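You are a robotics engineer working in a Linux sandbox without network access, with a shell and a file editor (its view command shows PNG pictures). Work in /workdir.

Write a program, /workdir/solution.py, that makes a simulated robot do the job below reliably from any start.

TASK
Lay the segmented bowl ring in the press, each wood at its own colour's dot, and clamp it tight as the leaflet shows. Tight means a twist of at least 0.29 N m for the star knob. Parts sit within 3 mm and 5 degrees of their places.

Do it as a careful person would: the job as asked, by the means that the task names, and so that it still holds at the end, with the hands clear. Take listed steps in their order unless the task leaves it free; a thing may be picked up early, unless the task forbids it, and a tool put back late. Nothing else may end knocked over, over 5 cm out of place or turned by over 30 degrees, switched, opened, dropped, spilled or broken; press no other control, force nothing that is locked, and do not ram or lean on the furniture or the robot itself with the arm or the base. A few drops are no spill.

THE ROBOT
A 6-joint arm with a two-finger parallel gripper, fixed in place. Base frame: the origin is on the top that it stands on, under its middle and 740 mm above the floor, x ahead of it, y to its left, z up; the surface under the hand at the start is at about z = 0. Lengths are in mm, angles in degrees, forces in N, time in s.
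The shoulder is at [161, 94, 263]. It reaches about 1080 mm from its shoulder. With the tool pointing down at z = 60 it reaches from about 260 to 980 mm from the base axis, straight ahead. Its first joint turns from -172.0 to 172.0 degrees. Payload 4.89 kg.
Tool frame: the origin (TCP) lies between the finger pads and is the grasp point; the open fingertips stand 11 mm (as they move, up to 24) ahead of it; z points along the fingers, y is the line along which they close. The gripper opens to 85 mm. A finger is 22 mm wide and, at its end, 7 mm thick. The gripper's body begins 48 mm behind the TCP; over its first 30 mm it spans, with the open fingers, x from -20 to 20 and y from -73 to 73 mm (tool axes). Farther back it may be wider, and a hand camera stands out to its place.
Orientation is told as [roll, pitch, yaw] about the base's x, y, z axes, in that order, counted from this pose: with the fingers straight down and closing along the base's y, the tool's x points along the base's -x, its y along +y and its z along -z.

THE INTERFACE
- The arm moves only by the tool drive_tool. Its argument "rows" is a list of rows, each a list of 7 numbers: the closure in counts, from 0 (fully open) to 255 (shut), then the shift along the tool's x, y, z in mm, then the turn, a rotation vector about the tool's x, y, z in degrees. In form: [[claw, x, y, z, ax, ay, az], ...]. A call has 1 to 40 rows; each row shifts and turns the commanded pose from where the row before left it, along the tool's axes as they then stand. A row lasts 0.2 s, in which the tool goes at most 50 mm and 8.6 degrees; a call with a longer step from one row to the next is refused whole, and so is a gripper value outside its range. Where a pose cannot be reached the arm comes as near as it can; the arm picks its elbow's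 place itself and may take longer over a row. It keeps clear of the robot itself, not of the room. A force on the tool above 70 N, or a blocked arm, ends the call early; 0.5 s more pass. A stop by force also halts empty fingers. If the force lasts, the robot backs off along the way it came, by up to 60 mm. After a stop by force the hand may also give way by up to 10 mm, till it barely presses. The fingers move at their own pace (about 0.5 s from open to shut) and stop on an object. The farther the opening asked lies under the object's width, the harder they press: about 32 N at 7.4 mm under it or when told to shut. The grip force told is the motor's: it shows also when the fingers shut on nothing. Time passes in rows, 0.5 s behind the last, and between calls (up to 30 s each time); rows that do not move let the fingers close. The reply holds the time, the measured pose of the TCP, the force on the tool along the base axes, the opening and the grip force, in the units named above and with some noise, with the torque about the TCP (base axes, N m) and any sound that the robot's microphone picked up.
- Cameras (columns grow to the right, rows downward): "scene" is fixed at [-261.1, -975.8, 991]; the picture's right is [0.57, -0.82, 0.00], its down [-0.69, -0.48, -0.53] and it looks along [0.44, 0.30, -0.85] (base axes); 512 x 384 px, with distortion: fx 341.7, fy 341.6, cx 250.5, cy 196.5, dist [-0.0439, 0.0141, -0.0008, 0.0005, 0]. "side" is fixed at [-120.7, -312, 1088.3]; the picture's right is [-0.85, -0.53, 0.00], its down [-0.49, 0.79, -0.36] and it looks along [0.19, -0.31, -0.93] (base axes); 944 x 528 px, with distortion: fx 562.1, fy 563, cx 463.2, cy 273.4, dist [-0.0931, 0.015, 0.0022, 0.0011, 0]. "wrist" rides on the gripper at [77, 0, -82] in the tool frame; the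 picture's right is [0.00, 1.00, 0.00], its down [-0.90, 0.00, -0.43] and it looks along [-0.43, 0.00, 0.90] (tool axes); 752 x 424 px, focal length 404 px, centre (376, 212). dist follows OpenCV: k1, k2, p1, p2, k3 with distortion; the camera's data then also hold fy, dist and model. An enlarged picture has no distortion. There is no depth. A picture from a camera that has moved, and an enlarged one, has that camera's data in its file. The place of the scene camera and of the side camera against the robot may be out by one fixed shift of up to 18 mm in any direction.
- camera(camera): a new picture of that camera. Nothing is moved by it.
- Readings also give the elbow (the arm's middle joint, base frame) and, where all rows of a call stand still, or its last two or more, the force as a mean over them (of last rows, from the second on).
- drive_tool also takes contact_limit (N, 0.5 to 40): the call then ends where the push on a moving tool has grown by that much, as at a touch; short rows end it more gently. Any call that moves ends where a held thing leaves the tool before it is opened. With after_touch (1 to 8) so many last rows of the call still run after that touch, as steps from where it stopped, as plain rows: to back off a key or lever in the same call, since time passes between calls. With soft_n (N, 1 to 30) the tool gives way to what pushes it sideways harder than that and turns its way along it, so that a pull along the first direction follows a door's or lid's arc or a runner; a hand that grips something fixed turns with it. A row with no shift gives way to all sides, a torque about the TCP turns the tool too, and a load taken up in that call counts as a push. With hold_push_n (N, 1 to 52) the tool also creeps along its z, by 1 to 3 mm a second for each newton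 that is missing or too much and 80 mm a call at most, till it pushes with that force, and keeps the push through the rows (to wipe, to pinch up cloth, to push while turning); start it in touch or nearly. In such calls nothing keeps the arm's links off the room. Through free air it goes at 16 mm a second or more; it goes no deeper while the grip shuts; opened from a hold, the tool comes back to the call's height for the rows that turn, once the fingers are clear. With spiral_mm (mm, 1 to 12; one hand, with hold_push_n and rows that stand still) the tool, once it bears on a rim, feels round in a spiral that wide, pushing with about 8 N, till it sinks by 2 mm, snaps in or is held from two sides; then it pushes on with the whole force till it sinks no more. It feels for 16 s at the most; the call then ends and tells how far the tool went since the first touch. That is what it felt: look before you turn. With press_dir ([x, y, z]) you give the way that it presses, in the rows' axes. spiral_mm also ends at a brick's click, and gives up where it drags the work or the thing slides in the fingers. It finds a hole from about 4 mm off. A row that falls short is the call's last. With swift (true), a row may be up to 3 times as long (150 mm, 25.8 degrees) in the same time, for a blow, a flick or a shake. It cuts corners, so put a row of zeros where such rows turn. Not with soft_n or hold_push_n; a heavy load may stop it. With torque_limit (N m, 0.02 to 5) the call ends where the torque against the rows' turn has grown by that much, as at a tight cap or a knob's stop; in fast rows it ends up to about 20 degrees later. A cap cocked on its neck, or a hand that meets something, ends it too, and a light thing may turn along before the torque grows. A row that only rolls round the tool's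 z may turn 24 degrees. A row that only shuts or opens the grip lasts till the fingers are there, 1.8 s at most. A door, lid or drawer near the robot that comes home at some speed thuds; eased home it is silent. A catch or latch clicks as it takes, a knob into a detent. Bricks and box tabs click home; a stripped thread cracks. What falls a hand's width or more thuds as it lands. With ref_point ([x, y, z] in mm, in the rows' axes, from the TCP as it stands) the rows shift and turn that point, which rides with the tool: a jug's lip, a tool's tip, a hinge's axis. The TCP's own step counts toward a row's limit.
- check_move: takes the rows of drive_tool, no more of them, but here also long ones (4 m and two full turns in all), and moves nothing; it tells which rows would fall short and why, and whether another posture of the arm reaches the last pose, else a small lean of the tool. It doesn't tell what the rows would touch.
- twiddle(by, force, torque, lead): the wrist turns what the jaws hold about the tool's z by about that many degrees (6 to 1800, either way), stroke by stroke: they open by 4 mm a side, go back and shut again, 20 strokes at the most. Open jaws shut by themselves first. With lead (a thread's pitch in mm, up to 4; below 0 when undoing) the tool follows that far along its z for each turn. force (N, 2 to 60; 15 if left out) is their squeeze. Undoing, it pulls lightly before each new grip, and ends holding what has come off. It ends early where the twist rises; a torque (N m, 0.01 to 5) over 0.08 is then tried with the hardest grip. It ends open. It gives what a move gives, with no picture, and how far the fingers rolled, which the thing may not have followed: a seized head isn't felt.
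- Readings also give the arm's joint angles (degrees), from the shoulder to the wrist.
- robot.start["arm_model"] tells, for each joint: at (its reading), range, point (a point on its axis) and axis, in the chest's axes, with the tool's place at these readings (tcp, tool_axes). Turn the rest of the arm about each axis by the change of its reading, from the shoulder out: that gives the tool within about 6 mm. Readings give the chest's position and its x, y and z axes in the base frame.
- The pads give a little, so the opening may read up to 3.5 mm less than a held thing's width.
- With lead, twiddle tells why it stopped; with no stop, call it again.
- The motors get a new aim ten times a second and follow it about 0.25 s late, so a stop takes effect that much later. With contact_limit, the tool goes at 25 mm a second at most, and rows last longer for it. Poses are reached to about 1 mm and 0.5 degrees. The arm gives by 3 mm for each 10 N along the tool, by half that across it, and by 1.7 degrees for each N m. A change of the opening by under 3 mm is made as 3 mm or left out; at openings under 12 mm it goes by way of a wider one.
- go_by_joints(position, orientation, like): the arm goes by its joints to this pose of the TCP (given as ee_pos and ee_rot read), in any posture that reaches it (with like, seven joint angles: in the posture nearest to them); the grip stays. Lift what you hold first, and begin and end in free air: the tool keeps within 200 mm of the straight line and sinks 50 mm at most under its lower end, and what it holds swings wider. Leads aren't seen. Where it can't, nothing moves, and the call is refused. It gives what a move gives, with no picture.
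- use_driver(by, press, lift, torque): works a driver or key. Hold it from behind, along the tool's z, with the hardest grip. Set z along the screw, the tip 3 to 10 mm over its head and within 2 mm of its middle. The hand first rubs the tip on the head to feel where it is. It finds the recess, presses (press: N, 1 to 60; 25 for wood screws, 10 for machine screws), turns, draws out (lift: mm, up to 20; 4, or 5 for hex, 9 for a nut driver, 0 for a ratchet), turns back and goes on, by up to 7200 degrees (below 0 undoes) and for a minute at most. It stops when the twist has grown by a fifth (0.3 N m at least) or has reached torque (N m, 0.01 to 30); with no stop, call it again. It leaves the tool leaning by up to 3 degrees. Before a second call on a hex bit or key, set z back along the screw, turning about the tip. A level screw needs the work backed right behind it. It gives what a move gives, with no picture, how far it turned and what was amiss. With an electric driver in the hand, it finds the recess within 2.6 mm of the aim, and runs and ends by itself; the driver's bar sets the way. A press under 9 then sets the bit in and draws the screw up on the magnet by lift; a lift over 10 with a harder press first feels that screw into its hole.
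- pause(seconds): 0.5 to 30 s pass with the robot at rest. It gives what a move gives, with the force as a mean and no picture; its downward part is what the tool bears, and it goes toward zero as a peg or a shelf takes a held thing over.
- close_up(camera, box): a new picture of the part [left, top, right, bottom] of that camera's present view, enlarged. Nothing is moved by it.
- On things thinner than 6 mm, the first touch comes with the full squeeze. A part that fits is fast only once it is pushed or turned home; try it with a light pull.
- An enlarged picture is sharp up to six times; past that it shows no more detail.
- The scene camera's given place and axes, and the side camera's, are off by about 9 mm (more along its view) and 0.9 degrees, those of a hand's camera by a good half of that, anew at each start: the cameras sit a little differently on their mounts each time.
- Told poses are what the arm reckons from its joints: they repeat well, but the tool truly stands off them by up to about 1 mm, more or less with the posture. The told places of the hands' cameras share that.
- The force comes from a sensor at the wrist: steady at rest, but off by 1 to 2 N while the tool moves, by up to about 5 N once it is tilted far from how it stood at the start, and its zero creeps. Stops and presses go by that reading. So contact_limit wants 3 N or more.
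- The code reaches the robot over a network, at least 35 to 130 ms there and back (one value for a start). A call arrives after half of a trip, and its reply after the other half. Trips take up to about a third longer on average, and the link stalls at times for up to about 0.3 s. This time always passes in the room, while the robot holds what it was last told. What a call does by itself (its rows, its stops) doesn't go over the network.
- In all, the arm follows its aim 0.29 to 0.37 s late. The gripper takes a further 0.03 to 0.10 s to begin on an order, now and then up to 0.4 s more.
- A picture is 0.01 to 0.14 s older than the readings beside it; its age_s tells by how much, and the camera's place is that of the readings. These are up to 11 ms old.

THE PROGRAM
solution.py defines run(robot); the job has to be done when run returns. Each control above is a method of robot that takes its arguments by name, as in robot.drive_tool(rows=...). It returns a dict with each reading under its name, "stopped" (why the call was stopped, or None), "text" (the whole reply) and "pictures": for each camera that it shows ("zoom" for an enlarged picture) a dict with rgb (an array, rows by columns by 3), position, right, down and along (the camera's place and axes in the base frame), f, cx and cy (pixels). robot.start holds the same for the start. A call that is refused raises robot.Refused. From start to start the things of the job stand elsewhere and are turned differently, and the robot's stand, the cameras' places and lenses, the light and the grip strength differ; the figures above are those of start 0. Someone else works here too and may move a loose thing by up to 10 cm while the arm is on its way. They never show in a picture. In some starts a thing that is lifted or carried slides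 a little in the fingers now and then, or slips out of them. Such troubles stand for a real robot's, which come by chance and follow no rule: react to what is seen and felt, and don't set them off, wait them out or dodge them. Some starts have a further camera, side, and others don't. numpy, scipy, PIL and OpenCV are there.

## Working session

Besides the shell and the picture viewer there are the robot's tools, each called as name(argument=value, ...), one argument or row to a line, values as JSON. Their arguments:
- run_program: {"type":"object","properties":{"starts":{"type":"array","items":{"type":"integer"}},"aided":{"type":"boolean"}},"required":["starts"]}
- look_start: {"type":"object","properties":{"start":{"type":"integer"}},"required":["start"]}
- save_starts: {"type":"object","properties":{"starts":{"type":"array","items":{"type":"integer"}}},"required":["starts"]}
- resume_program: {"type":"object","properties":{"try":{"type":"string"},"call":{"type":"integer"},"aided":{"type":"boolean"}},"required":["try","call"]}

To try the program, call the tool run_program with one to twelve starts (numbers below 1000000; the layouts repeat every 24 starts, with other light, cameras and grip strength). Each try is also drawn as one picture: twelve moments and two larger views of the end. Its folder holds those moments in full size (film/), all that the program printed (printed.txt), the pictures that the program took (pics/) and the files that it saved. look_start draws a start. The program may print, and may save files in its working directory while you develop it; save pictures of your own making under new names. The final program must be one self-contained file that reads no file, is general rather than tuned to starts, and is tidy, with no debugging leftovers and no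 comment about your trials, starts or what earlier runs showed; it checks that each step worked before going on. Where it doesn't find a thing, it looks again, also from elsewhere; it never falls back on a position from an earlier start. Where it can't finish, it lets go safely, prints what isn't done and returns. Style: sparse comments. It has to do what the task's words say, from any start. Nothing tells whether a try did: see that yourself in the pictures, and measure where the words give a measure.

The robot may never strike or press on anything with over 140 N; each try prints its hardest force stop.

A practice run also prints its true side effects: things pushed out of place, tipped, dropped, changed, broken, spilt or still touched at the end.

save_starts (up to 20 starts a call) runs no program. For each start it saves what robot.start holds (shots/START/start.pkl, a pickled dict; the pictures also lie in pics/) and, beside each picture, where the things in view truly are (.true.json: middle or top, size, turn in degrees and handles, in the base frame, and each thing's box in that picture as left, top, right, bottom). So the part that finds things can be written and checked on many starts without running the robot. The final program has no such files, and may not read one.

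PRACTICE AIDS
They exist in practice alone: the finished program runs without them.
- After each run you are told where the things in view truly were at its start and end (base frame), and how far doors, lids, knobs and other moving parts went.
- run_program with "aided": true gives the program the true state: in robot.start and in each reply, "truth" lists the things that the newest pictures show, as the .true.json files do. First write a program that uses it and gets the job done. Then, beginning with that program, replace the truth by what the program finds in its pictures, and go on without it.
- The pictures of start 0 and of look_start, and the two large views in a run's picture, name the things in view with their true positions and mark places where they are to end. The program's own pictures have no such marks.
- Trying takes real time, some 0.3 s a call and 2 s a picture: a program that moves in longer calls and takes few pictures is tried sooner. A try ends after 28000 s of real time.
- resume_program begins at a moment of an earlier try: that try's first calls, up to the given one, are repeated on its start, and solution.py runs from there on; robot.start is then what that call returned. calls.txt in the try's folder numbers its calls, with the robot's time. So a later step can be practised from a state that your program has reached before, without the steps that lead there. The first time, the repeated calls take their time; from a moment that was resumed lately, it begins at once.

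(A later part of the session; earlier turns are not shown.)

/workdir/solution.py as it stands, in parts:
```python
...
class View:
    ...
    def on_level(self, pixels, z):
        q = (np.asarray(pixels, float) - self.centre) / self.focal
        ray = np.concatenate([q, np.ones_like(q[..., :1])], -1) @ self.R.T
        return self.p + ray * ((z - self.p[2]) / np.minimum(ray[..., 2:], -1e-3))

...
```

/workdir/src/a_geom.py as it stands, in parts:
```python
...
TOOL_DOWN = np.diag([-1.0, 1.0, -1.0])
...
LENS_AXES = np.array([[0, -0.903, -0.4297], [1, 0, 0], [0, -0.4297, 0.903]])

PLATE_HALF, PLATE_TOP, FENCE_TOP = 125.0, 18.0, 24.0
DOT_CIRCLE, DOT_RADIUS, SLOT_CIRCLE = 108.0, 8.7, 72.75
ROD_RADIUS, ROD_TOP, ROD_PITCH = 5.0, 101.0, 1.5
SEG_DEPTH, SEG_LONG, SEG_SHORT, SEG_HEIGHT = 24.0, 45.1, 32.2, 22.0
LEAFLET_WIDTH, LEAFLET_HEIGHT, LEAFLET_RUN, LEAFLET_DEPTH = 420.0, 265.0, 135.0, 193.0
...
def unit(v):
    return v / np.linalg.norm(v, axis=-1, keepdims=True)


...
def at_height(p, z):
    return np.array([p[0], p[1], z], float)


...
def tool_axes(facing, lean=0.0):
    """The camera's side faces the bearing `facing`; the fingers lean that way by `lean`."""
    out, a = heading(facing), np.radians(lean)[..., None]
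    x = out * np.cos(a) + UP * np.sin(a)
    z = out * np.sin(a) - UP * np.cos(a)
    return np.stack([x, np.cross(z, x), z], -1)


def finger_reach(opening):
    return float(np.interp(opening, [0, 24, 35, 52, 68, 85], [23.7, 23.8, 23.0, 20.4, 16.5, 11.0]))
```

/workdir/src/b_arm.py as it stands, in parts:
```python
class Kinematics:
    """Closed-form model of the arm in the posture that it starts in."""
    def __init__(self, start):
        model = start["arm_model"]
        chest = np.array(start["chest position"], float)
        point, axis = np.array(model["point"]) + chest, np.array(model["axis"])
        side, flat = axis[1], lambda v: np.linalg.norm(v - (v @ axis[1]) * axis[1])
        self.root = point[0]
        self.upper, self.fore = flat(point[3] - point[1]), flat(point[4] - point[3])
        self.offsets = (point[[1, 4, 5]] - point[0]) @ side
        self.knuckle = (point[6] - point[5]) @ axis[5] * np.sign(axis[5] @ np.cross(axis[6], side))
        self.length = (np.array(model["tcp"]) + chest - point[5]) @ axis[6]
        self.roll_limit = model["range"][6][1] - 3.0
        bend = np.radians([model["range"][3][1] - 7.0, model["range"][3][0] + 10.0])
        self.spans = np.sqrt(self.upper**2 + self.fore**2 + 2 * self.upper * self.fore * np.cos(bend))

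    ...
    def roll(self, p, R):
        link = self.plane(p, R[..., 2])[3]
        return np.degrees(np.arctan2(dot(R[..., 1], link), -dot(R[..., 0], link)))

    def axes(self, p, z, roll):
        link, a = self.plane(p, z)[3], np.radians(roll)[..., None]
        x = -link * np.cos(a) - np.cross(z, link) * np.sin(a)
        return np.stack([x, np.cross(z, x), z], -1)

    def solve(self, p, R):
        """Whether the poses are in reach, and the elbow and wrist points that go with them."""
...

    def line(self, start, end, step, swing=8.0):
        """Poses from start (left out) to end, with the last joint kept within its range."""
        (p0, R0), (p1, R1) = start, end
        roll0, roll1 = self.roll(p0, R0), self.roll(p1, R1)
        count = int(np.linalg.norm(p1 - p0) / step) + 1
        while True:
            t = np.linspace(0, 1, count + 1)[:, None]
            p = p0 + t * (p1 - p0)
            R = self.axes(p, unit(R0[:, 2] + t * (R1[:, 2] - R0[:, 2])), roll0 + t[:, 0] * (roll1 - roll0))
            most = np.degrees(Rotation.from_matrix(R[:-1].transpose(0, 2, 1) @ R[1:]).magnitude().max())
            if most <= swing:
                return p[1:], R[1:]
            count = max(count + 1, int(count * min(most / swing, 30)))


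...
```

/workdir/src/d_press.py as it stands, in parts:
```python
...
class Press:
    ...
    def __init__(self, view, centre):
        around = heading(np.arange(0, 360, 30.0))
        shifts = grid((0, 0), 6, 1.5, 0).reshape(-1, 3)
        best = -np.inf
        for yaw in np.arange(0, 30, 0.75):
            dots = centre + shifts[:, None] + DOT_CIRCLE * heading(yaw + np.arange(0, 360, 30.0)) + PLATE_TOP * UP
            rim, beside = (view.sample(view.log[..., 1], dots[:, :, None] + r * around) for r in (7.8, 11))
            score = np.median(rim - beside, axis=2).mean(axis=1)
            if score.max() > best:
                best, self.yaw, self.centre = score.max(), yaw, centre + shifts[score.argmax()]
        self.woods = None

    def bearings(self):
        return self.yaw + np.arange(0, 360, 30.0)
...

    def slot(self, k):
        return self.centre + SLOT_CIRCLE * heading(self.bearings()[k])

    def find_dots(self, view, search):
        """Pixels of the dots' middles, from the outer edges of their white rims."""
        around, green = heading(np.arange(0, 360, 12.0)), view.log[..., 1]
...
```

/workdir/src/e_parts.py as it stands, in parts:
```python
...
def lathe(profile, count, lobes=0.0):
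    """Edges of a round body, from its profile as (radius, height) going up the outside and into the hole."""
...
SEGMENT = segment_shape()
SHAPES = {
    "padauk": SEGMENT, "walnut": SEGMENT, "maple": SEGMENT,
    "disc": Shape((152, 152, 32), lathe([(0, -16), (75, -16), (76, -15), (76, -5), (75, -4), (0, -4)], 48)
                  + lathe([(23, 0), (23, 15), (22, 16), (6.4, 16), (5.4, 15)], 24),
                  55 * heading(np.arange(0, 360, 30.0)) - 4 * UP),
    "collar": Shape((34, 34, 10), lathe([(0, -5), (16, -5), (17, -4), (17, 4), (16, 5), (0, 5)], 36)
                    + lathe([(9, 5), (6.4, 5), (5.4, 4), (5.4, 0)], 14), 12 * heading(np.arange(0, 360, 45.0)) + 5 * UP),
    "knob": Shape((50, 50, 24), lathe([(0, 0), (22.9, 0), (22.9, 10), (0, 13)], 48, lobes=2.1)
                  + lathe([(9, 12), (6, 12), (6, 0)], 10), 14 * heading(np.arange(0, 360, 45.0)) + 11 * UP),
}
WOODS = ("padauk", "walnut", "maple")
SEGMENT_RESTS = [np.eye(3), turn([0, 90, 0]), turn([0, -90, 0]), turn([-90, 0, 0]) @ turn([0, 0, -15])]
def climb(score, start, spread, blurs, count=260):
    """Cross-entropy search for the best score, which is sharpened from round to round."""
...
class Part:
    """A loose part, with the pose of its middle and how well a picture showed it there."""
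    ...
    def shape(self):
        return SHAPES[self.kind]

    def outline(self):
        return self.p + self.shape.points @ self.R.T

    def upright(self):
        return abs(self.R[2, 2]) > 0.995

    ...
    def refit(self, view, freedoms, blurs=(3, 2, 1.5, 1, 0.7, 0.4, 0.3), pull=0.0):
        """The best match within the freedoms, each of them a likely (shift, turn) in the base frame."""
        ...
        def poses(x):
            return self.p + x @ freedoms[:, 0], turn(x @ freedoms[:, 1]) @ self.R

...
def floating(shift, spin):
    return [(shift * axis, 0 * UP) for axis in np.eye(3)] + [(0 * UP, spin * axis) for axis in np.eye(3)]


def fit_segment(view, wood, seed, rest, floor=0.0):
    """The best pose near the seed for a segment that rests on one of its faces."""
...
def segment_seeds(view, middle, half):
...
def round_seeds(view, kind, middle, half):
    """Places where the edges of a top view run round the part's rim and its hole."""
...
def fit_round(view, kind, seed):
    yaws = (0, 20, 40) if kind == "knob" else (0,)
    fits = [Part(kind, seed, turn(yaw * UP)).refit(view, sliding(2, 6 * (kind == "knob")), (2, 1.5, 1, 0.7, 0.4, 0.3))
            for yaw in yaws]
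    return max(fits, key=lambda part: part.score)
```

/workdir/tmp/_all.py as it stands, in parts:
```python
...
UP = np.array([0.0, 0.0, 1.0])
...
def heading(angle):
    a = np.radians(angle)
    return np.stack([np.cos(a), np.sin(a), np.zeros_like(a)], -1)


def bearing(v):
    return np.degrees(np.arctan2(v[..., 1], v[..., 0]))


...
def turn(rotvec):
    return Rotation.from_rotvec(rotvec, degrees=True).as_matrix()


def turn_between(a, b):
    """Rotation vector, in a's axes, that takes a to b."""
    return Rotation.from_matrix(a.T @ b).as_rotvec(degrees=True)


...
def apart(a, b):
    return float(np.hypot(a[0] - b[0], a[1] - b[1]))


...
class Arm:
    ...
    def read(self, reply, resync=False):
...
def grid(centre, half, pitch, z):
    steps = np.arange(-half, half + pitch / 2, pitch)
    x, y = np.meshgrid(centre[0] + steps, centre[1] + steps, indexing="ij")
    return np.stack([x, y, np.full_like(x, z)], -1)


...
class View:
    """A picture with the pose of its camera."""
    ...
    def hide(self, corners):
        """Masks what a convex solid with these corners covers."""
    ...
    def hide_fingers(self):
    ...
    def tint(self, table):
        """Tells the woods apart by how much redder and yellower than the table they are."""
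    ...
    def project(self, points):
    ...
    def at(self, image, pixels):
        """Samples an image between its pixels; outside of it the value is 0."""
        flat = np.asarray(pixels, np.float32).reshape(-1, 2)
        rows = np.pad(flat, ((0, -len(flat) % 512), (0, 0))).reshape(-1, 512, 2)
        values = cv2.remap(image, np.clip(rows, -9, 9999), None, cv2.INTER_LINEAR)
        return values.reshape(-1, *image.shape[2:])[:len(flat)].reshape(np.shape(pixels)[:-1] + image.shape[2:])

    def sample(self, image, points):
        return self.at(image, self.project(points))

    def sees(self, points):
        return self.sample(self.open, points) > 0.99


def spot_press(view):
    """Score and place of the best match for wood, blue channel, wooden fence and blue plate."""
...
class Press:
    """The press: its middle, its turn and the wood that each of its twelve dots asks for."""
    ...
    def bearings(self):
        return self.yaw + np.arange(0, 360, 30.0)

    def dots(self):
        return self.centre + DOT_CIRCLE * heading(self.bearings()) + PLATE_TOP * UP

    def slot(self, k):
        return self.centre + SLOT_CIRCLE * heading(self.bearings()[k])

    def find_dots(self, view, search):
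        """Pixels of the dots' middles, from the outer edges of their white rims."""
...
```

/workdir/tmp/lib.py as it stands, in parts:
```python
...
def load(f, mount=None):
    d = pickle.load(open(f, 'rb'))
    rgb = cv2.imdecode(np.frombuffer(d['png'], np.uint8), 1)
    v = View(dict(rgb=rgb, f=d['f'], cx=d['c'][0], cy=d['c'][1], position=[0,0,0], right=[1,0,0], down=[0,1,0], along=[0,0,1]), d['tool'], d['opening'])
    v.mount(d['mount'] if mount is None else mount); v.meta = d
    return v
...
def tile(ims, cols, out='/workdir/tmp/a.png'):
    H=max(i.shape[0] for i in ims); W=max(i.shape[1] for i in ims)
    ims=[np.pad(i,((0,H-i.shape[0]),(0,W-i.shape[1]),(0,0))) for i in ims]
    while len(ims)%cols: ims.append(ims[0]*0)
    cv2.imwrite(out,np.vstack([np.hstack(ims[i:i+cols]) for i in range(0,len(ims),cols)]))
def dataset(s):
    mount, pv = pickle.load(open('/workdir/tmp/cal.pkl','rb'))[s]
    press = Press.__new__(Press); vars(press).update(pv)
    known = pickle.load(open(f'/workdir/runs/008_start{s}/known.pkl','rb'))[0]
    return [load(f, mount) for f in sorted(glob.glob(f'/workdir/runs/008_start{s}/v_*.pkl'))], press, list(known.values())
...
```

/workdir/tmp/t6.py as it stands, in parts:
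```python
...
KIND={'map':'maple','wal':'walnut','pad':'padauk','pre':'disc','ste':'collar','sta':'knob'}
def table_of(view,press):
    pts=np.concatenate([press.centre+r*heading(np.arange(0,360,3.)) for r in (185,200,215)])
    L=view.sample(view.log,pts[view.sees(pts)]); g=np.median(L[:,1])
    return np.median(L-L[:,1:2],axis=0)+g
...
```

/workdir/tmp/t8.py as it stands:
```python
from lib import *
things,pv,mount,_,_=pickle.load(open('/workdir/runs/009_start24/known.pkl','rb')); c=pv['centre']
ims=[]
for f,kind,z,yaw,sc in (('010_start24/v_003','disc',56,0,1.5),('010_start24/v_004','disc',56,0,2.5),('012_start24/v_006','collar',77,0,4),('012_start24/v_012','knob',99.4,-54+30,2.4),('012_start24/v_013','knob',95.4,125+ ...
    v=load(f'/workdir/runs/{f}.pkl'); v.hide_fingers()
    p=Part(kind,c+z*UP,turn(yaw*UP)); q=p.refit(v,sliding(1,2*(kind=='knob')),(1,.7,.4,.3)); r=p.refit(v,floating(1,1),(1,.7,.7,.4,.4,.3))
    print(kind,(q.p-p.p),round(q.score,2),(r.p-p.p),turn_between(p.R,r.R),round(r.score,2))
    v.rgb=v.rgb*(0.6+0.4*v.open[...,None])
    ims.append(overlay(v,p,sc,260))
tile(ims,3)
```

View /workdir/tmp/a.png

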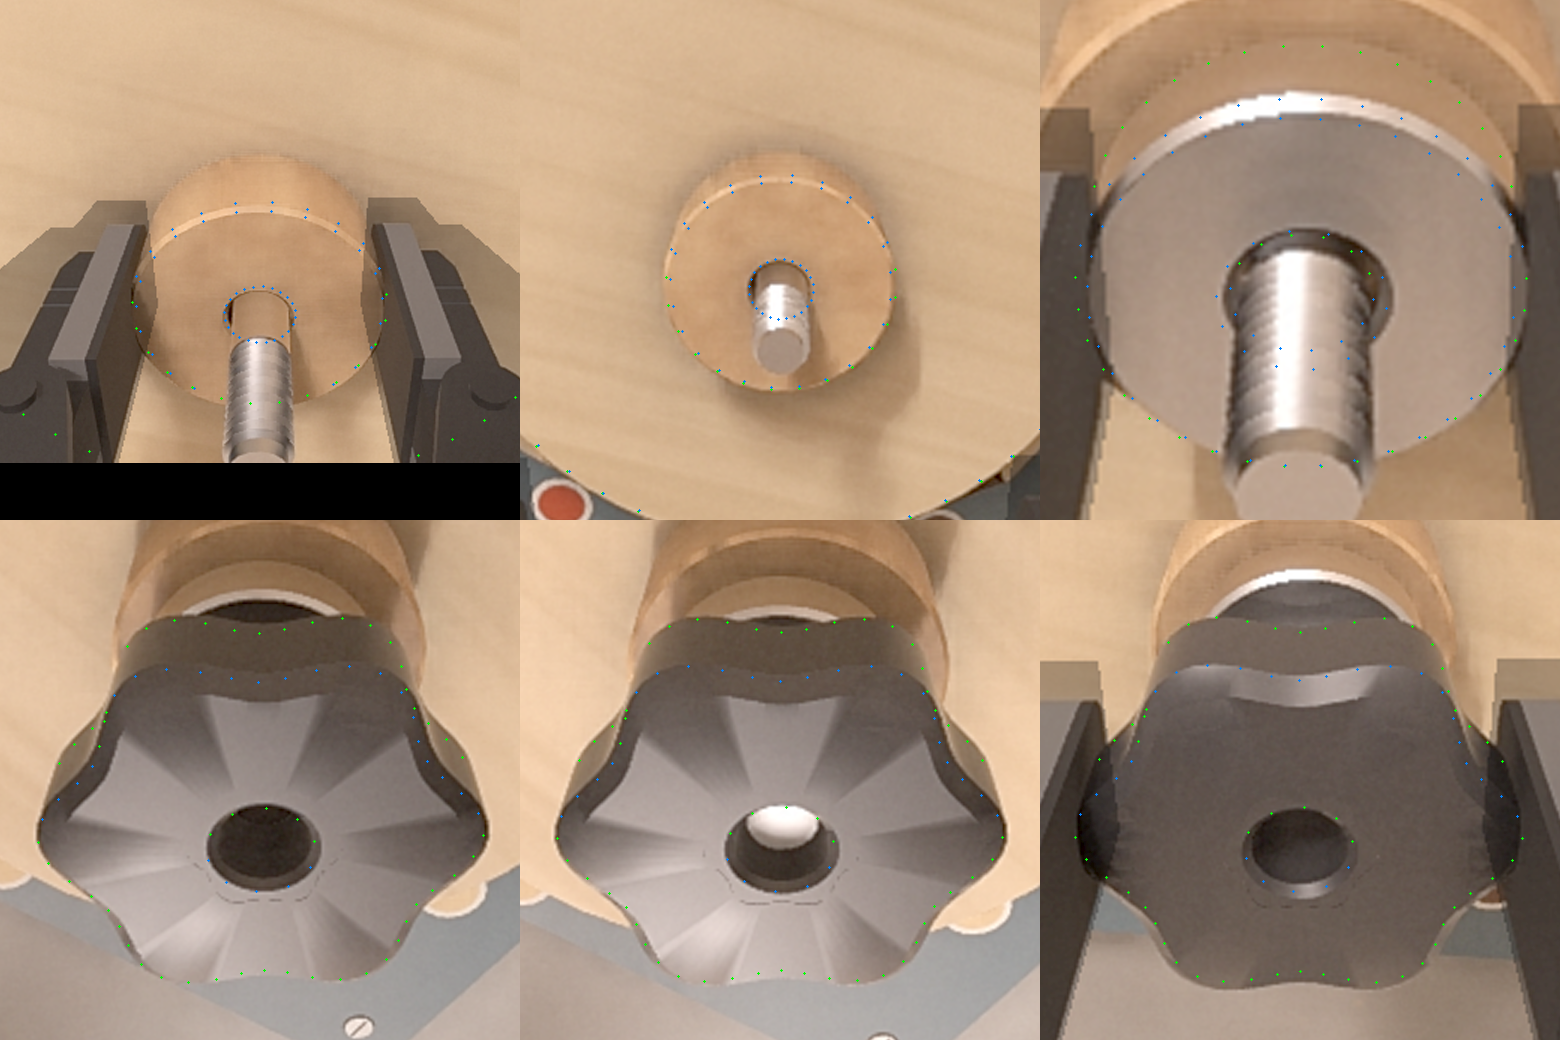

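```bash
cd /workdir && python - <<'EOF'
s=open('src/e_parts.py').read()
s=s.replace("lathe([(0, 0), (22.9, 0), (22.9, 10), (0, 13)], 48, lobes=2.1)","lathe([(0, 0), (23.4, 0), (23.4, 10), (0, 20)], 48, lobes=1.7)").replace("lathe([(9, 12), (6, 12), (6, 0)], 10)","lathe([(9, 12), (6.5, 12), (5.5, 11)], 12)")
s=s.replace("lathe([(0, -16), (75, -16), (76, -15), (76, -5), (75, -4), (0, -4)], 48)","lathe([(0, -16), (76, -15.6), (76, -4.4), (0, -4)], 60)").replace("(23, 15), (22, 16), (6.4, 16), (5.4, 15)","(23, 15.3), (22.3, 16), (6, 16), (5.4, 15)")
open('src/e_parts.py','w').write(s)
EOF
cd tmp; python t8.py; cat > t9.py <<'EOF'
from t6 import *
things,pv,mount,_,_=pickle.load(open('/workdir/runs/009_start24/known.pkl','rb'))
press=Press.__new__(Press); vars(press).update(pv)
tab=table_of(load('/workdir/runs/009_start24/v_001.pkl',mount),press)
for f in sorted(glob.glob('/workdir/runs/009_start24/v_*.pkl')):
    v=load(f); n=v.meta['note']
    if not n or n[0] not in('held','after'): continue
    v.hide_fingers(); v.tint(tab)
    found=press.find_dots(v,3); k=list(found); px=np.array(list(found.values()))
    d=(v.on_level(px,press.dots()[0,2])-press.dots()[k]).mean(0)
    r=least_squares(lambda x:(v.project(press.dots()[k]+x)-px).ravel(),np.zeros(3))
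    tr=min([t for t in v.meta['truth'] if t['name'].startswith(n[1])],key=lambda t:apart(t['centre'],v.tool[0]))
    p=Part(n[1],np.array(tr['centre']),turn(tr['yaw']*UP)); T=v.tool[1]
    if n[0]=='held':
        p.R=turn(UP*(bearing(T[:,1])+180*(T[:,1]@p.R[:,0]<0)))
        fr=[(1.5*T[:,0],0*UP),(0.5*T[:,1],0*UP),(1.5*T[:,2],0*UP),(0*UP,2.5*T[:,1])]
        q=p.refit(v,fr,(1.5,1,1,.7,.7,.4,.4,.3))
        print(n,len(k),d[:2],r.x,'| fit-truth',(q.p-p.p)@T,'in hand',(q.p-v.tool[0])@T,turn_between(p.R,q.R),round(q.score,2))
    elif n[2]%2:
        p=Part(n[1],press.slot(n[2])+29*UP,turn(UP*press.bearings()[n[2]]))
        q=p.refit(v,floating(1,2),(1.5,1,1,.7,.7,.4,.4,.3))
        print('      after',(q.p-p.p)@p.R,turn_between(p.R,q.R),round(q.score,2))
EOF
python t9.py
```

```text
disc [-0.21  0.26  0.  ] 0.49 [-0.49  0.12  0.89] [ 0.14 -0.41  0.19] 0.62
disc [-0.4  -0.02  0.  ] 0.73 [-0.36  0.12  0.53] [ 0.28  0.17 -2.96] 0.73
collar [0.59 0.58 0.  ] 0.57 [0.48 0.94 0.69] [-0.45 -0.2   0.38] 0.58
knob [-0.07 -0.55  0.  ] 0.72 [ 0.13 -0.56  0.34] [ 0.58 -0.02 -1.06] 0.74
knob [-0.15  0.07  0.  ] 0.72 [-0.02 -0.15  0.36] [-0.53 -0.18 -0.28] 0.73
knob [ 0.08 -0.42  0.  ] 0.63 [-0.33 -0.46  0.12] [-2.1   0.07 -0.8 ] 0.66Traceback (most recent call last):
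  File "/workdir/tmp/t9.py", line 10, in <module>
    d=(v.on_level(px,press.dots()[0,2])-press.dots()[k]).mean(0)
       ^^^^^^^^^^
AttributeError: 'View' object has no attribute 'on_level'
```

```bash
cd /workdir/tmp; sed -i 's/    d=(v.on_level.*/    d=least_squares(lambda x:(v.project(press.dots()[k]+[*x,0])-px).ravel(),np.zeros(2)).x/' t9.py; python t9.py
```

```text
('held', 'padauk', 0) 1 [-0.17  0.73] [-0.15  0.71 -0.15] | fit-truth [ 1.06  0.1  -1.4 ] in hand [-0.13  0.23 19.2 ] [ 0.51  0.   -0.  ] 0.61
('held', 'padauk', 4) 1 [-0.56 -0.  ] [-0.56  0.01 -0.04] | fit-truth [ 0.39  0.46 -0.45] in hand [ 1.52  0.45 20.05] [-3.43  0.    0.  ] 0.55
('held', 'walnut', 2) 1 [-0.58  0.16] [-0.56  0.17 -0.12] | fit-truth [-0.15  0.73  0.47] in hand [-0.81  0.36 21.18] [-0.42 -0.    0.  ] 0.56
('held', 'walnut', 6) 1 [ 0.44 -0.33] [ 0.44 -0.34 -0.03] | fit-truth [-0.15  0.57  0.4 ] in hand [-1.4   0.02 20.79] [ 1.32  0.   -0.  ] 0.55
('held', 'walnut', 10) 1 [0.08 0.55] [ 0.07  0.53 -0.12] | fit-truth [-0.09 -0.09 -0.12] in hand [ 0.91  0.78 21.28] [-1.72  0.   -0.  ] 0.54
('held', 'maple', 1) 1 [-0.3  0.4] [-0.28  0.39 -0.09] | fit-truth [-6.1  -0.19  5.61] in hand [-5.37  0.37 26.01] [-6.11 -0.   -0.02] 0.56
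      after [0.83 2.14 2.88] [-1.71 -2.28  0.11] 0.47
('held', 'maple', 3) 1 [-0.56 -0.27] [-0.55 -0.28  0.04] | fit-truth [-5.85 -0.82  3.33] in hand [-6.1  -0.59 24.13] [-8.01 -0.   -0.01] 0.4
      after [-0.33 -0.41  0.46] [ 1.22 -0.3   0.05] 0.5
('held', 'maple', 5) 1 [ 0.42 -0.5 ] [ 0.4  -0.5  -0.08] | fit-truth [-1.66 -0.43  1.08] in hand [-1.47 -0.13 21.88] [ 1.8   0.   -0.01] 0.41
      after [-0.82 -0.55  1.08] [3.87 3.42 0.95] 0.51
('held', 'maple', 7) 1 [ 0.28 -0.03] [ 0.28 -0.04 -0.01] | fit-truth [-6.56 -0.99  5.63] in hand [-6.16 -0.53 26.33] [ 6.03  0.   -0.  ] 0.51
      after [ 1.07 -0.27  0.69] [ 7.69 -6.45 -0.06] 0.47
('held', 'maple', 9) 1 [0.09 0.59] [ 0.11  0.57 -0.1 ] | fit-truth [ 0.67  0.45 -1.09] in hand [ 1.16  0.1  19.11] [0.73 0.   0.  ] 0.55
      after [-0.11 -1.02  1.75] [0.14 0.14 0.04] 0.65
```

```bash
cd /workdir/tmp; cat > t10.py <<'EOF'
from lib import *
import json
im=np.full((760,700,3),255,np.uint8); P=lambda a,l:(int(350+a*0.55),int(330-l*0.55)); out={}
for s in range(24):
    st=pickle.load(open(f'/workdir/shots/{s}/start.pkl','rb')); c=spot_press(View(st['pictures']['scene']))[1]
    ah=heading(np.array(45. if s in (9,14,20) else 0.)); le=np.cross(UP,ah); T={}
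    for f in glob.glob(f'/workdir/shots/{s}/pics/*.true.json'):
        for t in json.load(open(f))['things']: T[t['name'],tuple(t['centre'])]=t
    out[s]=(c,list(T.values()))
    for t in T.values():
        d=np.array(t['centre'])-c; n=t['name']
        col=(0,140,255) if n.endswith('segment') else (0,160,0) if 'disc' in n else (255,0,0) if 'collar' in n else (0,0,0) if 'knob' in n else (255,0,255) if 'press leaflet' in n else (170,170,170)
        cv2.circle(im,P(d@ah,d@le),3,col,-1)
    d=np.array([60,0,0])-c; cv2.circle(im,P(d@ah,d@le),5,(0,0,255),1)
for g in range(-600,601,100): cv2.putText(im,str(g),P(-620,g),0,0.35,(0,0,0)); cv2.putText(im,str(g),P(g-20,-740),0,0.35,(0,0,0))
cv2.rectangle(im,P(-125,-125),P(125,125),(0,0,0))
cv2.imwrite('a.png',im); pickle.dump(out,open('layouts.pkl','wb'))
EOF
python t10.py
```

```text
(no output)
```

View /workdir/tmp/a.png

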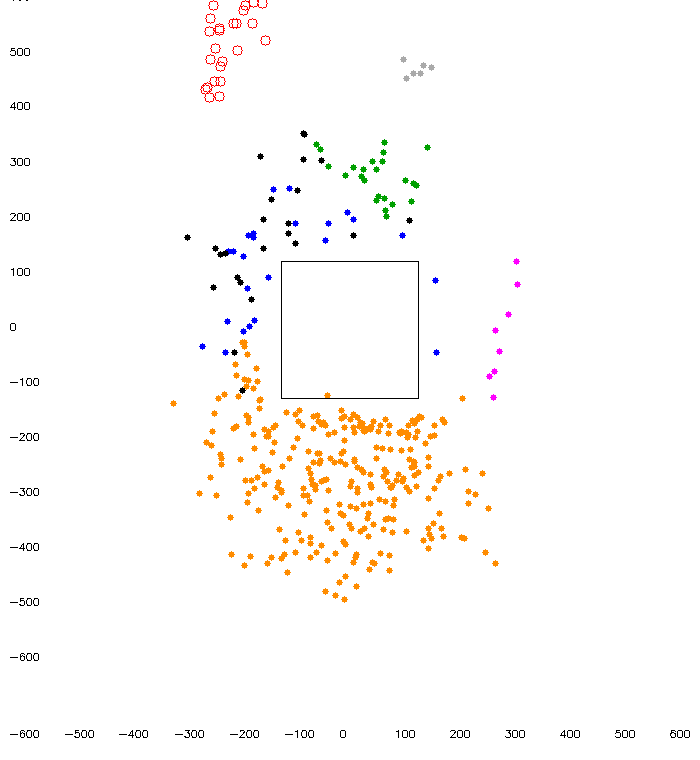

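```bash
cd /workdir && python - <<'EOF'
s=open('src/b_arm.py').read()
s=s.replace('model["range"][6][1] - 3.0','model["range"][6][1] - 8.0')
a=s.index('    def line(self')
s=s[:a]+'''    def line(self, start, end, step, swing):
        """Poses from start (left out) to end, with the last joint kept within its range."""
        (p0, R0), (p1, R1) = start, end
        roll0, roll1 = self.roll(p0, R0), self.roll(p1, R1)
        count = int(max(np.linalg.norm(p1 - p0) / step, abs(roll1 - roll0) / swing)) + 1
        while True:
            t = np.linspace(0, 1, count + 1)[:, None]
            p = p0 + t * (p1 - p0)
            R = self.axes(p, unit(R0[:, 2] + t * (R1[:, 2] - R0[:, 2])), roll0 + t[:, 0] * (roll1 - roll0))
            most = np.degrees(np.arccos(np.clip(((R[:-1] * R[1:]).sum(axis=(1, 2)).min() - 1) / 2, -1, 1)))
            if most <= swing or count > 400:
                return p[1:], R[1:]
            count = max(count + 1, int(count * most / swing))

    def path(self, stops, step, swing=8.0):
        legs = [self.line(a, b, step, swing) for a, b in zip(stops, stops[1:])]
        return tuple(np.concatenate(part) for part in zip(*legs))


class Arm:
    """Moves the tool to poses in the base frame. `aim` follows the pose that the robot was last told."""

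    def __init__(self, robot):
        self.robot = robot
        self.kin = Kinematics(robot.start)
        self.claw = 0
        self.mount = np.zeros(6)
        self.read(robot.start)
        self.aim = (self.p, self.R)

    def read(self, reply):
        self.p = np.array(reply["ee_pos"], float)
        self.R = Rotation.from_euler("xyz", reply["ee_rot"], degrees=True).as_matrix() @ TOOL_DOWN
        self.width = reply["grip_width"]
        self.force = np.array(reply.get("mean force", reply["wrist_force"]), float)
        self.torque = np.array(reply["torque"], float)
        return reply

    def rows(self, poses):
        return [[self.claw, *(R0.T @ (p1 - p0)).tolist(), *turn_between(R0, R1).tolist()]
                for (p0, R0), (p1, R1) in zip([self.aim, *poses], poses)]

    def drive(self, poses, **options):
        """Runs through the poses, one a row; returns why it stopped early, if it did."""
        for first in range(0, len(poses), 40):
            batch = poses[first:first + 40]
            stopped = self.read(self.robot.drive_tool(rows=self.rows(batch), **options))["stopped"]
            self.aim = batch[-1]
            off_turn = np.linalg.norm(turn_between(self.aim[1], self.R))
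            if stopped or off_turn > 3 or np.linalg.norm(self.p - self.aim[0]) > 8:
                self.aim = (self.p, self.R if off_turn > 0.7 else self.aim[1])
                return stopped or "fell short"
        return None

    def move(self, *stops, step=40.0):
        """A move through free air, where the measured pose tells what the robot aims at."""
        stopped = self.drive(list(zip(*self.kin.path([self.aim, *stops], step))))
        shift, twist = self.p - self.aim[0], turn_between(self.aim[1], self.R)
        self.aim = (self.aim[0] + shift * (1.0 if np.linalg.norm(shift) > 1.2 else 0.4),
                    self.aim[1] @ turn(twist * (1.0 if np.linalg.norm(twist) > 0.6 else 0.3)))
        return stopped

    def settle(self, pose):
        for _ in range(3):
            if np.linalg.norm(self.p - pose[0]) > 0.7 or np.linalg.norm(turn_between(self.R, pose[1])) > 0.5:
                self.move(pose)

    def feel(self, pose, limit=6.0):
        """A slow move that ends at a touch."""
        return self.drive(list(zip(*self.kin.path([self.aim, pose], 4.0))), contact_limit=limit)

    def wiggle(self, push, width):
        """Presses down and feels round in a spiral."""
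        self.drive([self.aim] * 3, hold_push_n=push, spiral_mm=width, press_dir=(self.R.T @ -UP).tolist())
        self.aim = (self.p - ARM_GIVE * max(self.force[2], 0.0) * UP, self.R)

    def reaches(self, stops):
        p, R = self.kin.path([self.aim, *stops], 90.0, 25.0)
        keep = np.unique(np.linspace(0, len(p) - 1, 40).round().astype(int))
        try:
            return "fall short" not in self.robot.check_move(rows=self.rows(list(zip(p[keep], R[keep]))))["text"]
        except self.robot.Refused:
            return False

    def set_opening(self, opening):
        self.claw = int(round(np.interp(opening, [0, 24, 52, 85], [255, 183, 100, 0])))

    def grip(self, opening):
        self.set_opening(opening)
        self.drive([self.aim])
        return self.width

    def look(self):
        picture = self.robot.camera(camera="wrist")["pictures"]["wrist"]
        told = np.array([picture["right"], picture["down"], picture["along"]], float).T
        view = View(picture, (self.p, Rotation.from_matrix(told @ LENS_AXES.T).as_matrix()), self.width)
        view.mount(self.mount).hide_fingers()
        return view


'''
open('src/b_arm.py','w').write(s)
s=open('src/a_geom.py').read()
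s=s.replace('\nPLATE_HALF','ARM_GIVE = 0.3\n\nPLATE_HALF')
s=s.replace('''def finger_reach''','''def backed(pose, distance):
    return pose[0] - distance * pose[1][:, 2], pose[1]


def raised(pose, distance):
    return pose[0] + distance * UP, pose[1]


def finger_reach''')
s=s.replace("out, a = heading(facing), np.radians(lean)[..., None]","out, a = heading(facing), np.radians(lean)")
open('src/a_geom.py','w').write(s)
s=open('src/d_press.py').read()
s=s.replace('''        self.woods = None

    def bearings''','''        corners = [centre + 150 * heading(self.yaw + step + np.arange(45, 360, 90)) + PLATE_TOP * UP for step in (0, 30, 60)]
        warmth = [np.median(view.sample(view.log[..., 0] - view.log[..., 2], c)) for c in corners]
        self.yaw += 30 * np.argmin(warmth)
        self.woods = None
        self.filled = set()

    def corners(self, margin=0.0):
        flat = self.centre + (PLATE_HALF + margin) * np.sqrt(2) * heading(self.yaw + np.arange(45, 360, 90))
        return np.r_[flat, flat + PLATE_TOP * UP]

    def bearings''')
s=s.replace('''    def slot(self, k):
        return self.centre + SLOT_CIRCLE * heading(self.bearings()[k])
''','''    def slot(self, k):
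        """Pose of a segment's middle when it lies at dot k."""
        p = self.centre + SLOT_CIRCLE * heading(self.bearings()[k])
        return at_height(p, PLATE_TOP + SEG_HEIGHT / 2), turn(self.bearings()[k] * UP)
''')
open('src/d_press.py','w').write(s)

s=open('src/e_parts.py').read()
s=s.replace('''    def upright(self):''','''    def bottom(self):
        return self.outline()[:, 2].min()

    def radius(self):
        return self.shape.size.max() / 2

    def upright(self):''')
s+='''def best_segment(view, wood, seed, floors=(0.0,), sure=0.6):
    """Segments stand upright unless the picture clearly shows them on another face."""
    best = max((fit_segment(view, wood, seed, SEGMENT_RESTS[0], floor) for floor in floors), key=lambda part: part.score)
    if 0.25 < best.score < sure:
        fallen = max((fit_segment(view, wood, seed, rest, floor) for rest in SEGMENT_RESTS[1:] for floor in floors),
                     key=lambda part: part.score)
        if fallen.score > best.score + 0.04:
            return fallen
    return best


def find_parts(view, kinds, middle, half):
    """The loose parts that the picture shows within a square of the table."""
    found = []

    def keep(part, least):
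        if part.score > least and view.sees(part.outline()).mean() > 0.7:
            if all(apart(part.p, other.p) > 0.9 * (other.shape.size[0] + part.shape.size[0]) / 2 for other in found):
                found.append(part)

    for kind, least in (("disc", 0.35), ("knob", 0.6), ("collar", 0.75)):
        for strength, seed in round_seeds(view, kind, middle, half)[:6] if kind in kinds else ():
            core = seed + SHAPES[kind].core
            core = core[view.sees(core)]
            if strength > least and len(core):
                wooden = view.sample(view.coloured, core).mean()
                if wooden > 0.6 if kind == "disc" else wooden < 0.5:
                    keep(fit_round(view, kind, seed), 0.45)
    for wood, seed in segment_seeds(view, middle, half):
        if wood in kinds and all(apart(seed, other.p) > other.shape.size[0] / 2 for other in found):
            keep(best_segment(view, wood, seed), 0.46)
    return found


'''
open('src/e_parts.py','w').write(s)
EOF
cat > src/f_room.py <<'EOF'
def solid(*faces):
    """A convex solid, from (normal, point) pairs, as a fixed number of planes."""
    planes = [[*normal, -normal @ point] for normal, point in faces]
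    return np.array(planes + planes[:1] * (13 - len(planes)))


def post(middle, radius, top, yaw=0.0, sides=12):
    normals = heading(yaw + np.arange(sides) * 360 / sides)
    return solid((UP, top * UP), *((n, middle + radius * n) for n in normals))


def part_solids(part):
    if part.kind in WOODS:
        ends = [(heading(s * 105.0), np.array([SEG_DEPTH / 2, s * SEG_LONG / 2, 0])) for s in (1, -1)]
        flats = [(s * np.eye(3)[i], s * SEGMENT.size / 2) for s in (1, -1) for i in (0, 2)]
        return [solid(*((part.R @ n, part.p + part.R @ q) for n, q in ends + flats))]
    top = part.outline()[:, 2].max()
    if part.kind == "disc":
        return [post(part.p, 76, top - 20), post(part.p, 23, top)]
    return [post(part.p, part.radius(), top)]


def hand_spheres(opening):
    """Spheres (x, y, z, radius) round the fingers, the gripper and its camera, with a margin."""
    half, tip = opening / 2, finger_reach(opening)
    knee, spheres = min(half + 22, 66), []
    for side in (1, -1):
        spheres += [(x, side * (half + y), tip - back, 1.5) for x in np.linspace(-11, 11, 6)
                    for y, back in ((0, 0), (7, 0), (13, 6), (13, 20), (0, 14))]
        spheres += [(x, side * y, z, 14) for x in (-9, 9)
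                    for y, z in ((half + 5, tip - 38), (knee, tip - 48), ((knee + 58) / 2, (tip - 120) / 2), (58, -72))]
    spheres += [(0, 0, z, 48) for z in range(-78, -230, -28)]
    return np.array(spheres + [(82, 0, -92, 38), (55, 0, -112, 30)], float)


class Leaflet:
    """The leaning leaflet behind the press, found as the bright sheet at one of the plate's sides."""

    def __init__(self, views, press):
        across, up = np.linspace(-0.47, 0.47, 18) * LEAFLET_WIDTH, np.linspace(0.05, 0.7, 8)
        slope = np.array([LEAFLET_RUN, 0, LEAFLET_HEIGHT])
        rim = np.array([(0, y, 0) for y in across] + [t * slope + (0, s * LEAFLET_WIDTH / 2, 0) for s in (1, -1) for t in up])
        inward = np.array([unit(slope)] * len(across) + [(0, -s, 0) for s in (1, -1) for _ in up])
        outward = np.array([(-1, 0, 0)] * len(across) + [(0, s, 0) for s in (1, -1) for _ in up])

        def place(x):
            R = turn(x[..., 2:] * UP)
            return press.centre + x[..., :1] * R[..., 0] + x[..., 1:2] * R[..., 1], R

        def score(x, blur):
            p, R = place(x)
            within, beyond = (p[:, None] + (rim + blur * way) @ R.transpose(0, 2, 1) for way in (inward, outward))
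            total = count = 0.0
            for view in views:
                seen = view.sees(within) & view.sees(beyond)
                step = view.sample(view.log[..., 2], within) - view.sample(view.log[..., 2], beyond)
                total, count = total + (seen * np.clip(step, -0.2, 0.3)).sum(axis=1), count + seen.sum(axis=1)
            return total / (count + 2 * len(rim)) / 0.3

        tries = np.array([(a, y, press.yaw + side + yaw) for a in range(135, 300, 15) for y in range(-240, 241, 30)
                          for side in range(0, 360, 90) for yaw in (-6, 0, 6)], float)
        x, self.score = climb(score, tries[score(tries, 18).argmax()], (10, 20, 3), (14, 10, 8, 6, 4, 4, 3))
        self.p, self.R = place(x)

    def corners(self, margin):
        side = [(-margin, 0), (LEAFLET_RUN - margin, LEAFLET_HEIGHT + margin), (LEAFLET_DEPTH, LEAFLET_HEIGHT), (LEAFLET_DEPTH, 0)]
        return self.p + np.array([(x, s * (LEAFLET_WIDTH / 2 + margin), z) for x, z in side for s in (1, -1)]) @ self.R.T

    def solids(self):
        ahead, left = self.R[:, 0], self.R[:, 1]
        face = unit(UP * LEAFLET_RUN - ahead * LEAFLET_HEIGHT)
        ends = [(s * left, self.p + s * (LEAFLET_WIDTH / 2 + 6) * left) for s in (1, -1)]
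        return [solid((face, self.p + 4 * face), (UP, (LEAFLET_HEIGHT + 8) * UP), *ends),
                solid((-ahead, self.p + (LEAFLET_DEPTH - 15) * ahead))]


class Room:
    """What is known of the table: the press, the leaflet, the loose parts and other people's things."""

    def __init__(self, kin):
        self.kin = kin
        self.press = self.leaflet = self.clutter = self.area = None
        self.parts, self.stacked = [], []

    def solids(self, without):
        found = [solid((UP, 0 * UP))]
        if self.press:
            centre, yaw = self.press.centre, self.press.yaw
            found += [post(centre, PLATE_HALF, PLATE_TOP, yaw, 4), post(centre, 96, FENCE_TOP, yaw),
                      post(centre, ROD_RADIUS + 8, ROD_TOP + 2)]
            found += [s for k in self.press.filled for s in part_solids(Part(WOODS[0], *self.press.slot(k)))]
        if self.leaflet:
            found += self.leaflet.solids()
        return found + [s for part in self.parts + self.stacked if part is not without for s in part_solids(part)]

    def distance(self, points, without=None, table=True):
        """How far, at least, the points are from all that is known."""
        flat = points.reshape(-1, 3).astype(np.float32)
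        least = np.full(len(flat), np.inf, np.float32)
        for planes in np.array(self.solids(without)[0 if table else 1:], np.float32):
            least = np.minimum(least, (planes[:, :3] @ flat.T + planes[:, 3:]).max(axis=0))
        if self.clutter is not None:
            corner, pitch, gaps = self.clutter
            beside = map_coordinates(gaps, (flat[:, :2] - corner).T / pitch, order=1, mode="nearest")
            least = np.minimum(least, np.maximum(beside, flat[:, 2] - CLUTTER_HEIGHT))
        return least.reshape(points.shape[:-1])

    def clearance(self, p, R, spheres, without=None):
        """The least gap round the hand and the arm at each pose; far below zero where it is out of reach."""
        ok, joints = self.kin.solve(p, R)
        t = np.array([0, 0.25, 0.5, 0.7, 0.85, 1, 1.5, 2, 2.5, 3])
        arm = np.einsum("tj,bjk->btk", np.maximum(1 - np.abs(t[:, None] - np.arange(4)), 0), joints)
        points = np.concatenate([p[:, None] + spheres[:, :3] @ R.transpose(0, 2, 1), arm], 1)
        gaps = self.distance(points, without) - np.r_[spheres[:, 3], np.full(len(t), 64.0)]
        return np.where(ok, gaps.min(axis=1), -1000.0)

    def mask(self, view):
        view.hide(self.leaflet.corners(6))
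        view.hide(self.press.corners())
        view.hide(self.press.centre + np.array([100 * heading(a) + 45 * UP for a in range(0, 360, 30)]))

    def map_clutter(self, views):
        """Coloured things that are no part of the job; their height isn't seen, so they count as tall."""
        pitch = 5.0
        points = grid(self.press.centre, 800, pitch, 10.0)
        seen = np.array([view.sees(points) for view in views])
        coloured = np.array([view.sample(view.coloured, points) > 0.5 for view in views])
        taken = (seen & coloured).sum(axis=0) > 0.7 * seen.sum(axis=0)
        for part in self.parts:
            taken &= np.linalg.norm((points - part.p)[..., :2], axis=2) > part.radius() + 14
        taken = cv2.morphologyEx(taken.astype(np.uint8), cv2.MORPH_CLOSE, np.ones((3, 3)))
        _, labels, stats, _ = cv2.connectedComponentsWithStats(cv2.morphologyEx(taken, cv2.MORPH_OPEN, np.ones((2, 2))))
        taken = (labels > 0) & (stats[labels, cv2.CC_STAT_AREA] * pitch**2 > 2500)
        gaps = cv2.distanceTransform((~taken).astype(np.uint8), cv2.DIST_L2, 5) * pitch
        self.clutter = (points[0, 0, :2], pitch, gaps - pitch)

    def free_spots(self, part):
        """Roomy places on the table, between things that were seen to stand on it, the best first."""
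        points = grid(self.press.centre, 600, 20, 5.0).reshape(-1, 3)
        inside = np.array([cv2.pointPolygonTest(self.area, (x, y), True) for x, y, _ in points.tolist()])
        points = points[inside > part.radius() - 15]
        room = self.distance(points, part, table=False) - part.radius()
        high = self.distance(points + 110 * UP, part, table=False)
        reach = np.linalg.norm((points - self.kin.root)[:, :2], axis=1)
        cost = (np.linalg.norm(points - part.p, axis=1) + 8 * np.maximum(45 - room, 0) + 3 * np.maximum(90 - high, 0)
                + 5 * np.maximum(np.abs(reach - 590) - 190, 0))
        spots = []
        for k in np.argsort(cost):
            if room[k] > 12 and len(spots) < 5 and all(apart(points[k], spot) > 45 for spot in spots):
                spots.append(at_height(points[k], part.shape.size[2] / 2))
        return spots


EOF
sed -i 's/^LEAFLET_WIDTH, LEAFLET_HEIGHT.*/&\nCLUTTER_HEIGHT = 180.0/' src/a_geom.py
cat > tmp/t11.py <<'EOF'
from t6 import *
ims=[]
for s in (24,28,33,41,44):
    views,press,things=dataset(s); tab=table_of(views[0],press)
    p2=Press(views[0],press.centre); press.yaw+=30*round((p2.yaw-press.yaw)/30); press.filled=set()
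    vs=views[:8]
    for v in vs: v.hide_fingers(); v.tint(tab)
    t=time.time(); L=Leaflet(vs[:5],press); L2=Leaflet(vs,press)
    tr=[t for t in things if 'press leaflet' in t['name']]
    print(s,round(press.yaw,1),[(round(l.score,2),(l.p+96.5*l.R[:,0])[:2].round(),round(bearing(l.R[:,0]),1)) for l in (L,L2)],[(t['centre'],t['yaw']) for t in tr],round(time.time()-t,1))
    room=Room(None); room.press=press; room.leaflet=L2; t=time.time()
    for i in (0,5,6,7):
        v=views[i]; room.mask(v); mid=at_height(v.p+v.R[:,2]*v.p[2]/-v.R[2,2],0)
        res=[]
        for p in find_parts(v,SHAPES,mid,520):
            tr=min(things,key=lambda t:apart(t['centre'],p.p)); d=apart(tr['centre'],p.p); room.parts.append(p)
            res.append(f"{p.kind[0]}{p.score:.2f}{'' if p.upright() else 'T'}" if d<5 and KIND.get(tr['name'][:3])==p.kind else f"X{p.kind}{p.score:.2f}@{d:.0f}")
        print('  ',' '.join(res))
    room.map_clutter([views[i] for i in (0,5,6,7)]); print(round(time.time()-t,1))
    im=np.clip(room.clutter[2]*4+20,0,200).astype(np.uint8); im=cv2.cvtColor(im,cv2.COLOR_GRAY2BGR)
    for t in things: cv2.circle(im,tuple(((np.array(t['centre'][:2])-room.clutter[0])/5).astype(int)[::-1].tolist()),int(max(t['size'][:2])/10) if 'leaf' not in t['name'] else 2,(0,0,255))
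    ims.append(im)
tile(ims,5)
EOF
cd tmp && python t11.py
```

```text
24 -0.3 [(0.31, array([ 156., -777.]), np.float64(-89.9)), (0.54, array([ 551., -633.]), np.float64(-1.4))] [([548.0, -633.0, 133.0], -91.0)] 0.8
   d0.67 k0.77 c0.67 p0.72 p0.73 p0.74 w0.70 w0.62 m0.63 m0.66 m0.65 m0.67
   p0.72 p0.76 w0.69 w0.61 m0.68 m0.67 m0.73 m0.72 m0.67 m0.71
   d0.68 c0.69 p0.74 m0.66 m0.68
   d0.75 k0.72
22.6
28 60.1 [(0.12, array([ 598., -532.]), np.float64(-23.6)), (0.16, array([ 580., -576.]), np.float64(-24.5))] [([591.0, -540.0, 133.0], -90.0)] 0.9
   k0.73 p0.76 p0.75 w0.67 w0.63 m0.66 m0.57 m0.66 m0.65 m0.63
   p0.74 p0.73 w0.70 w0.67 w0.72 m0.64 m0.65 m0.70 m0.68 m0.61
   d0.68 k0.73 m0.63
   d0.73 k0.70 Xmaple0.48@230 Xmaple0.51@17
22.1
33 45.0 [(0.37, array([733., 105.]), np.float64(45.6)), (0.57, array([835.,   3.]), np.float64(44.7))] [([835.0, 0.0, 133.0], -45.0)] 0.9
   k0.70 c0.72 p0.76 p0.73 p0.77 w0.70 m0.64 m0.66 m0.66 m0.65 m0.64 m0.71
   p0.77 p0.77 w0.74 w0.67 m0.69 m0.69 m0.69 m0.69 m0.72 m0.62
   d0.69 c0.70 p0.74 m0.67 m0.69
   d0.72
23.2
41 29.7 [(0.09, array([ 407., -153.]), np.float64(108.2)), (0.29, array([ 567., -527.]), np.float64(4.7))] [([558.0, -528.0, 133.0], -87.0)] 0.8
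   k0.77 c0.76 p0.75 p0.77 w0.62 w0.64 w0.67 m0.64 m0.66 m0.68 m0.66 m0.69
   p0.75 p0.74 m0.69 m0.69 m0.72 m0.71 m0.70
   p0.75 p0.74 m0.66 m0.66 m0.68 m0.69 m0.70
   d0.73 k0.67 c0.80
21.3
44 14.7 [(0.25, array([801.,  61.]), np.float64(43.2)), (0.07, array([ 399., -214.]), np.float64(-161.7))] [([890.0, -41.0, 133.0], -44.0)] 0.9
   Xpadauk0.76@7 p0.77 Xwalnut0.65@6 w0.66 m0.63 m0.67 Xmaple0.64@5 m0.66 m0.63 Xmaple0.65@5
   p0.76 p0.74 w0.68 w0.67 m0.67 m0.72 m0.69 m0.74 m0.68 m0.71
   k0.73 p0.74 m0.65
   
36.4
```

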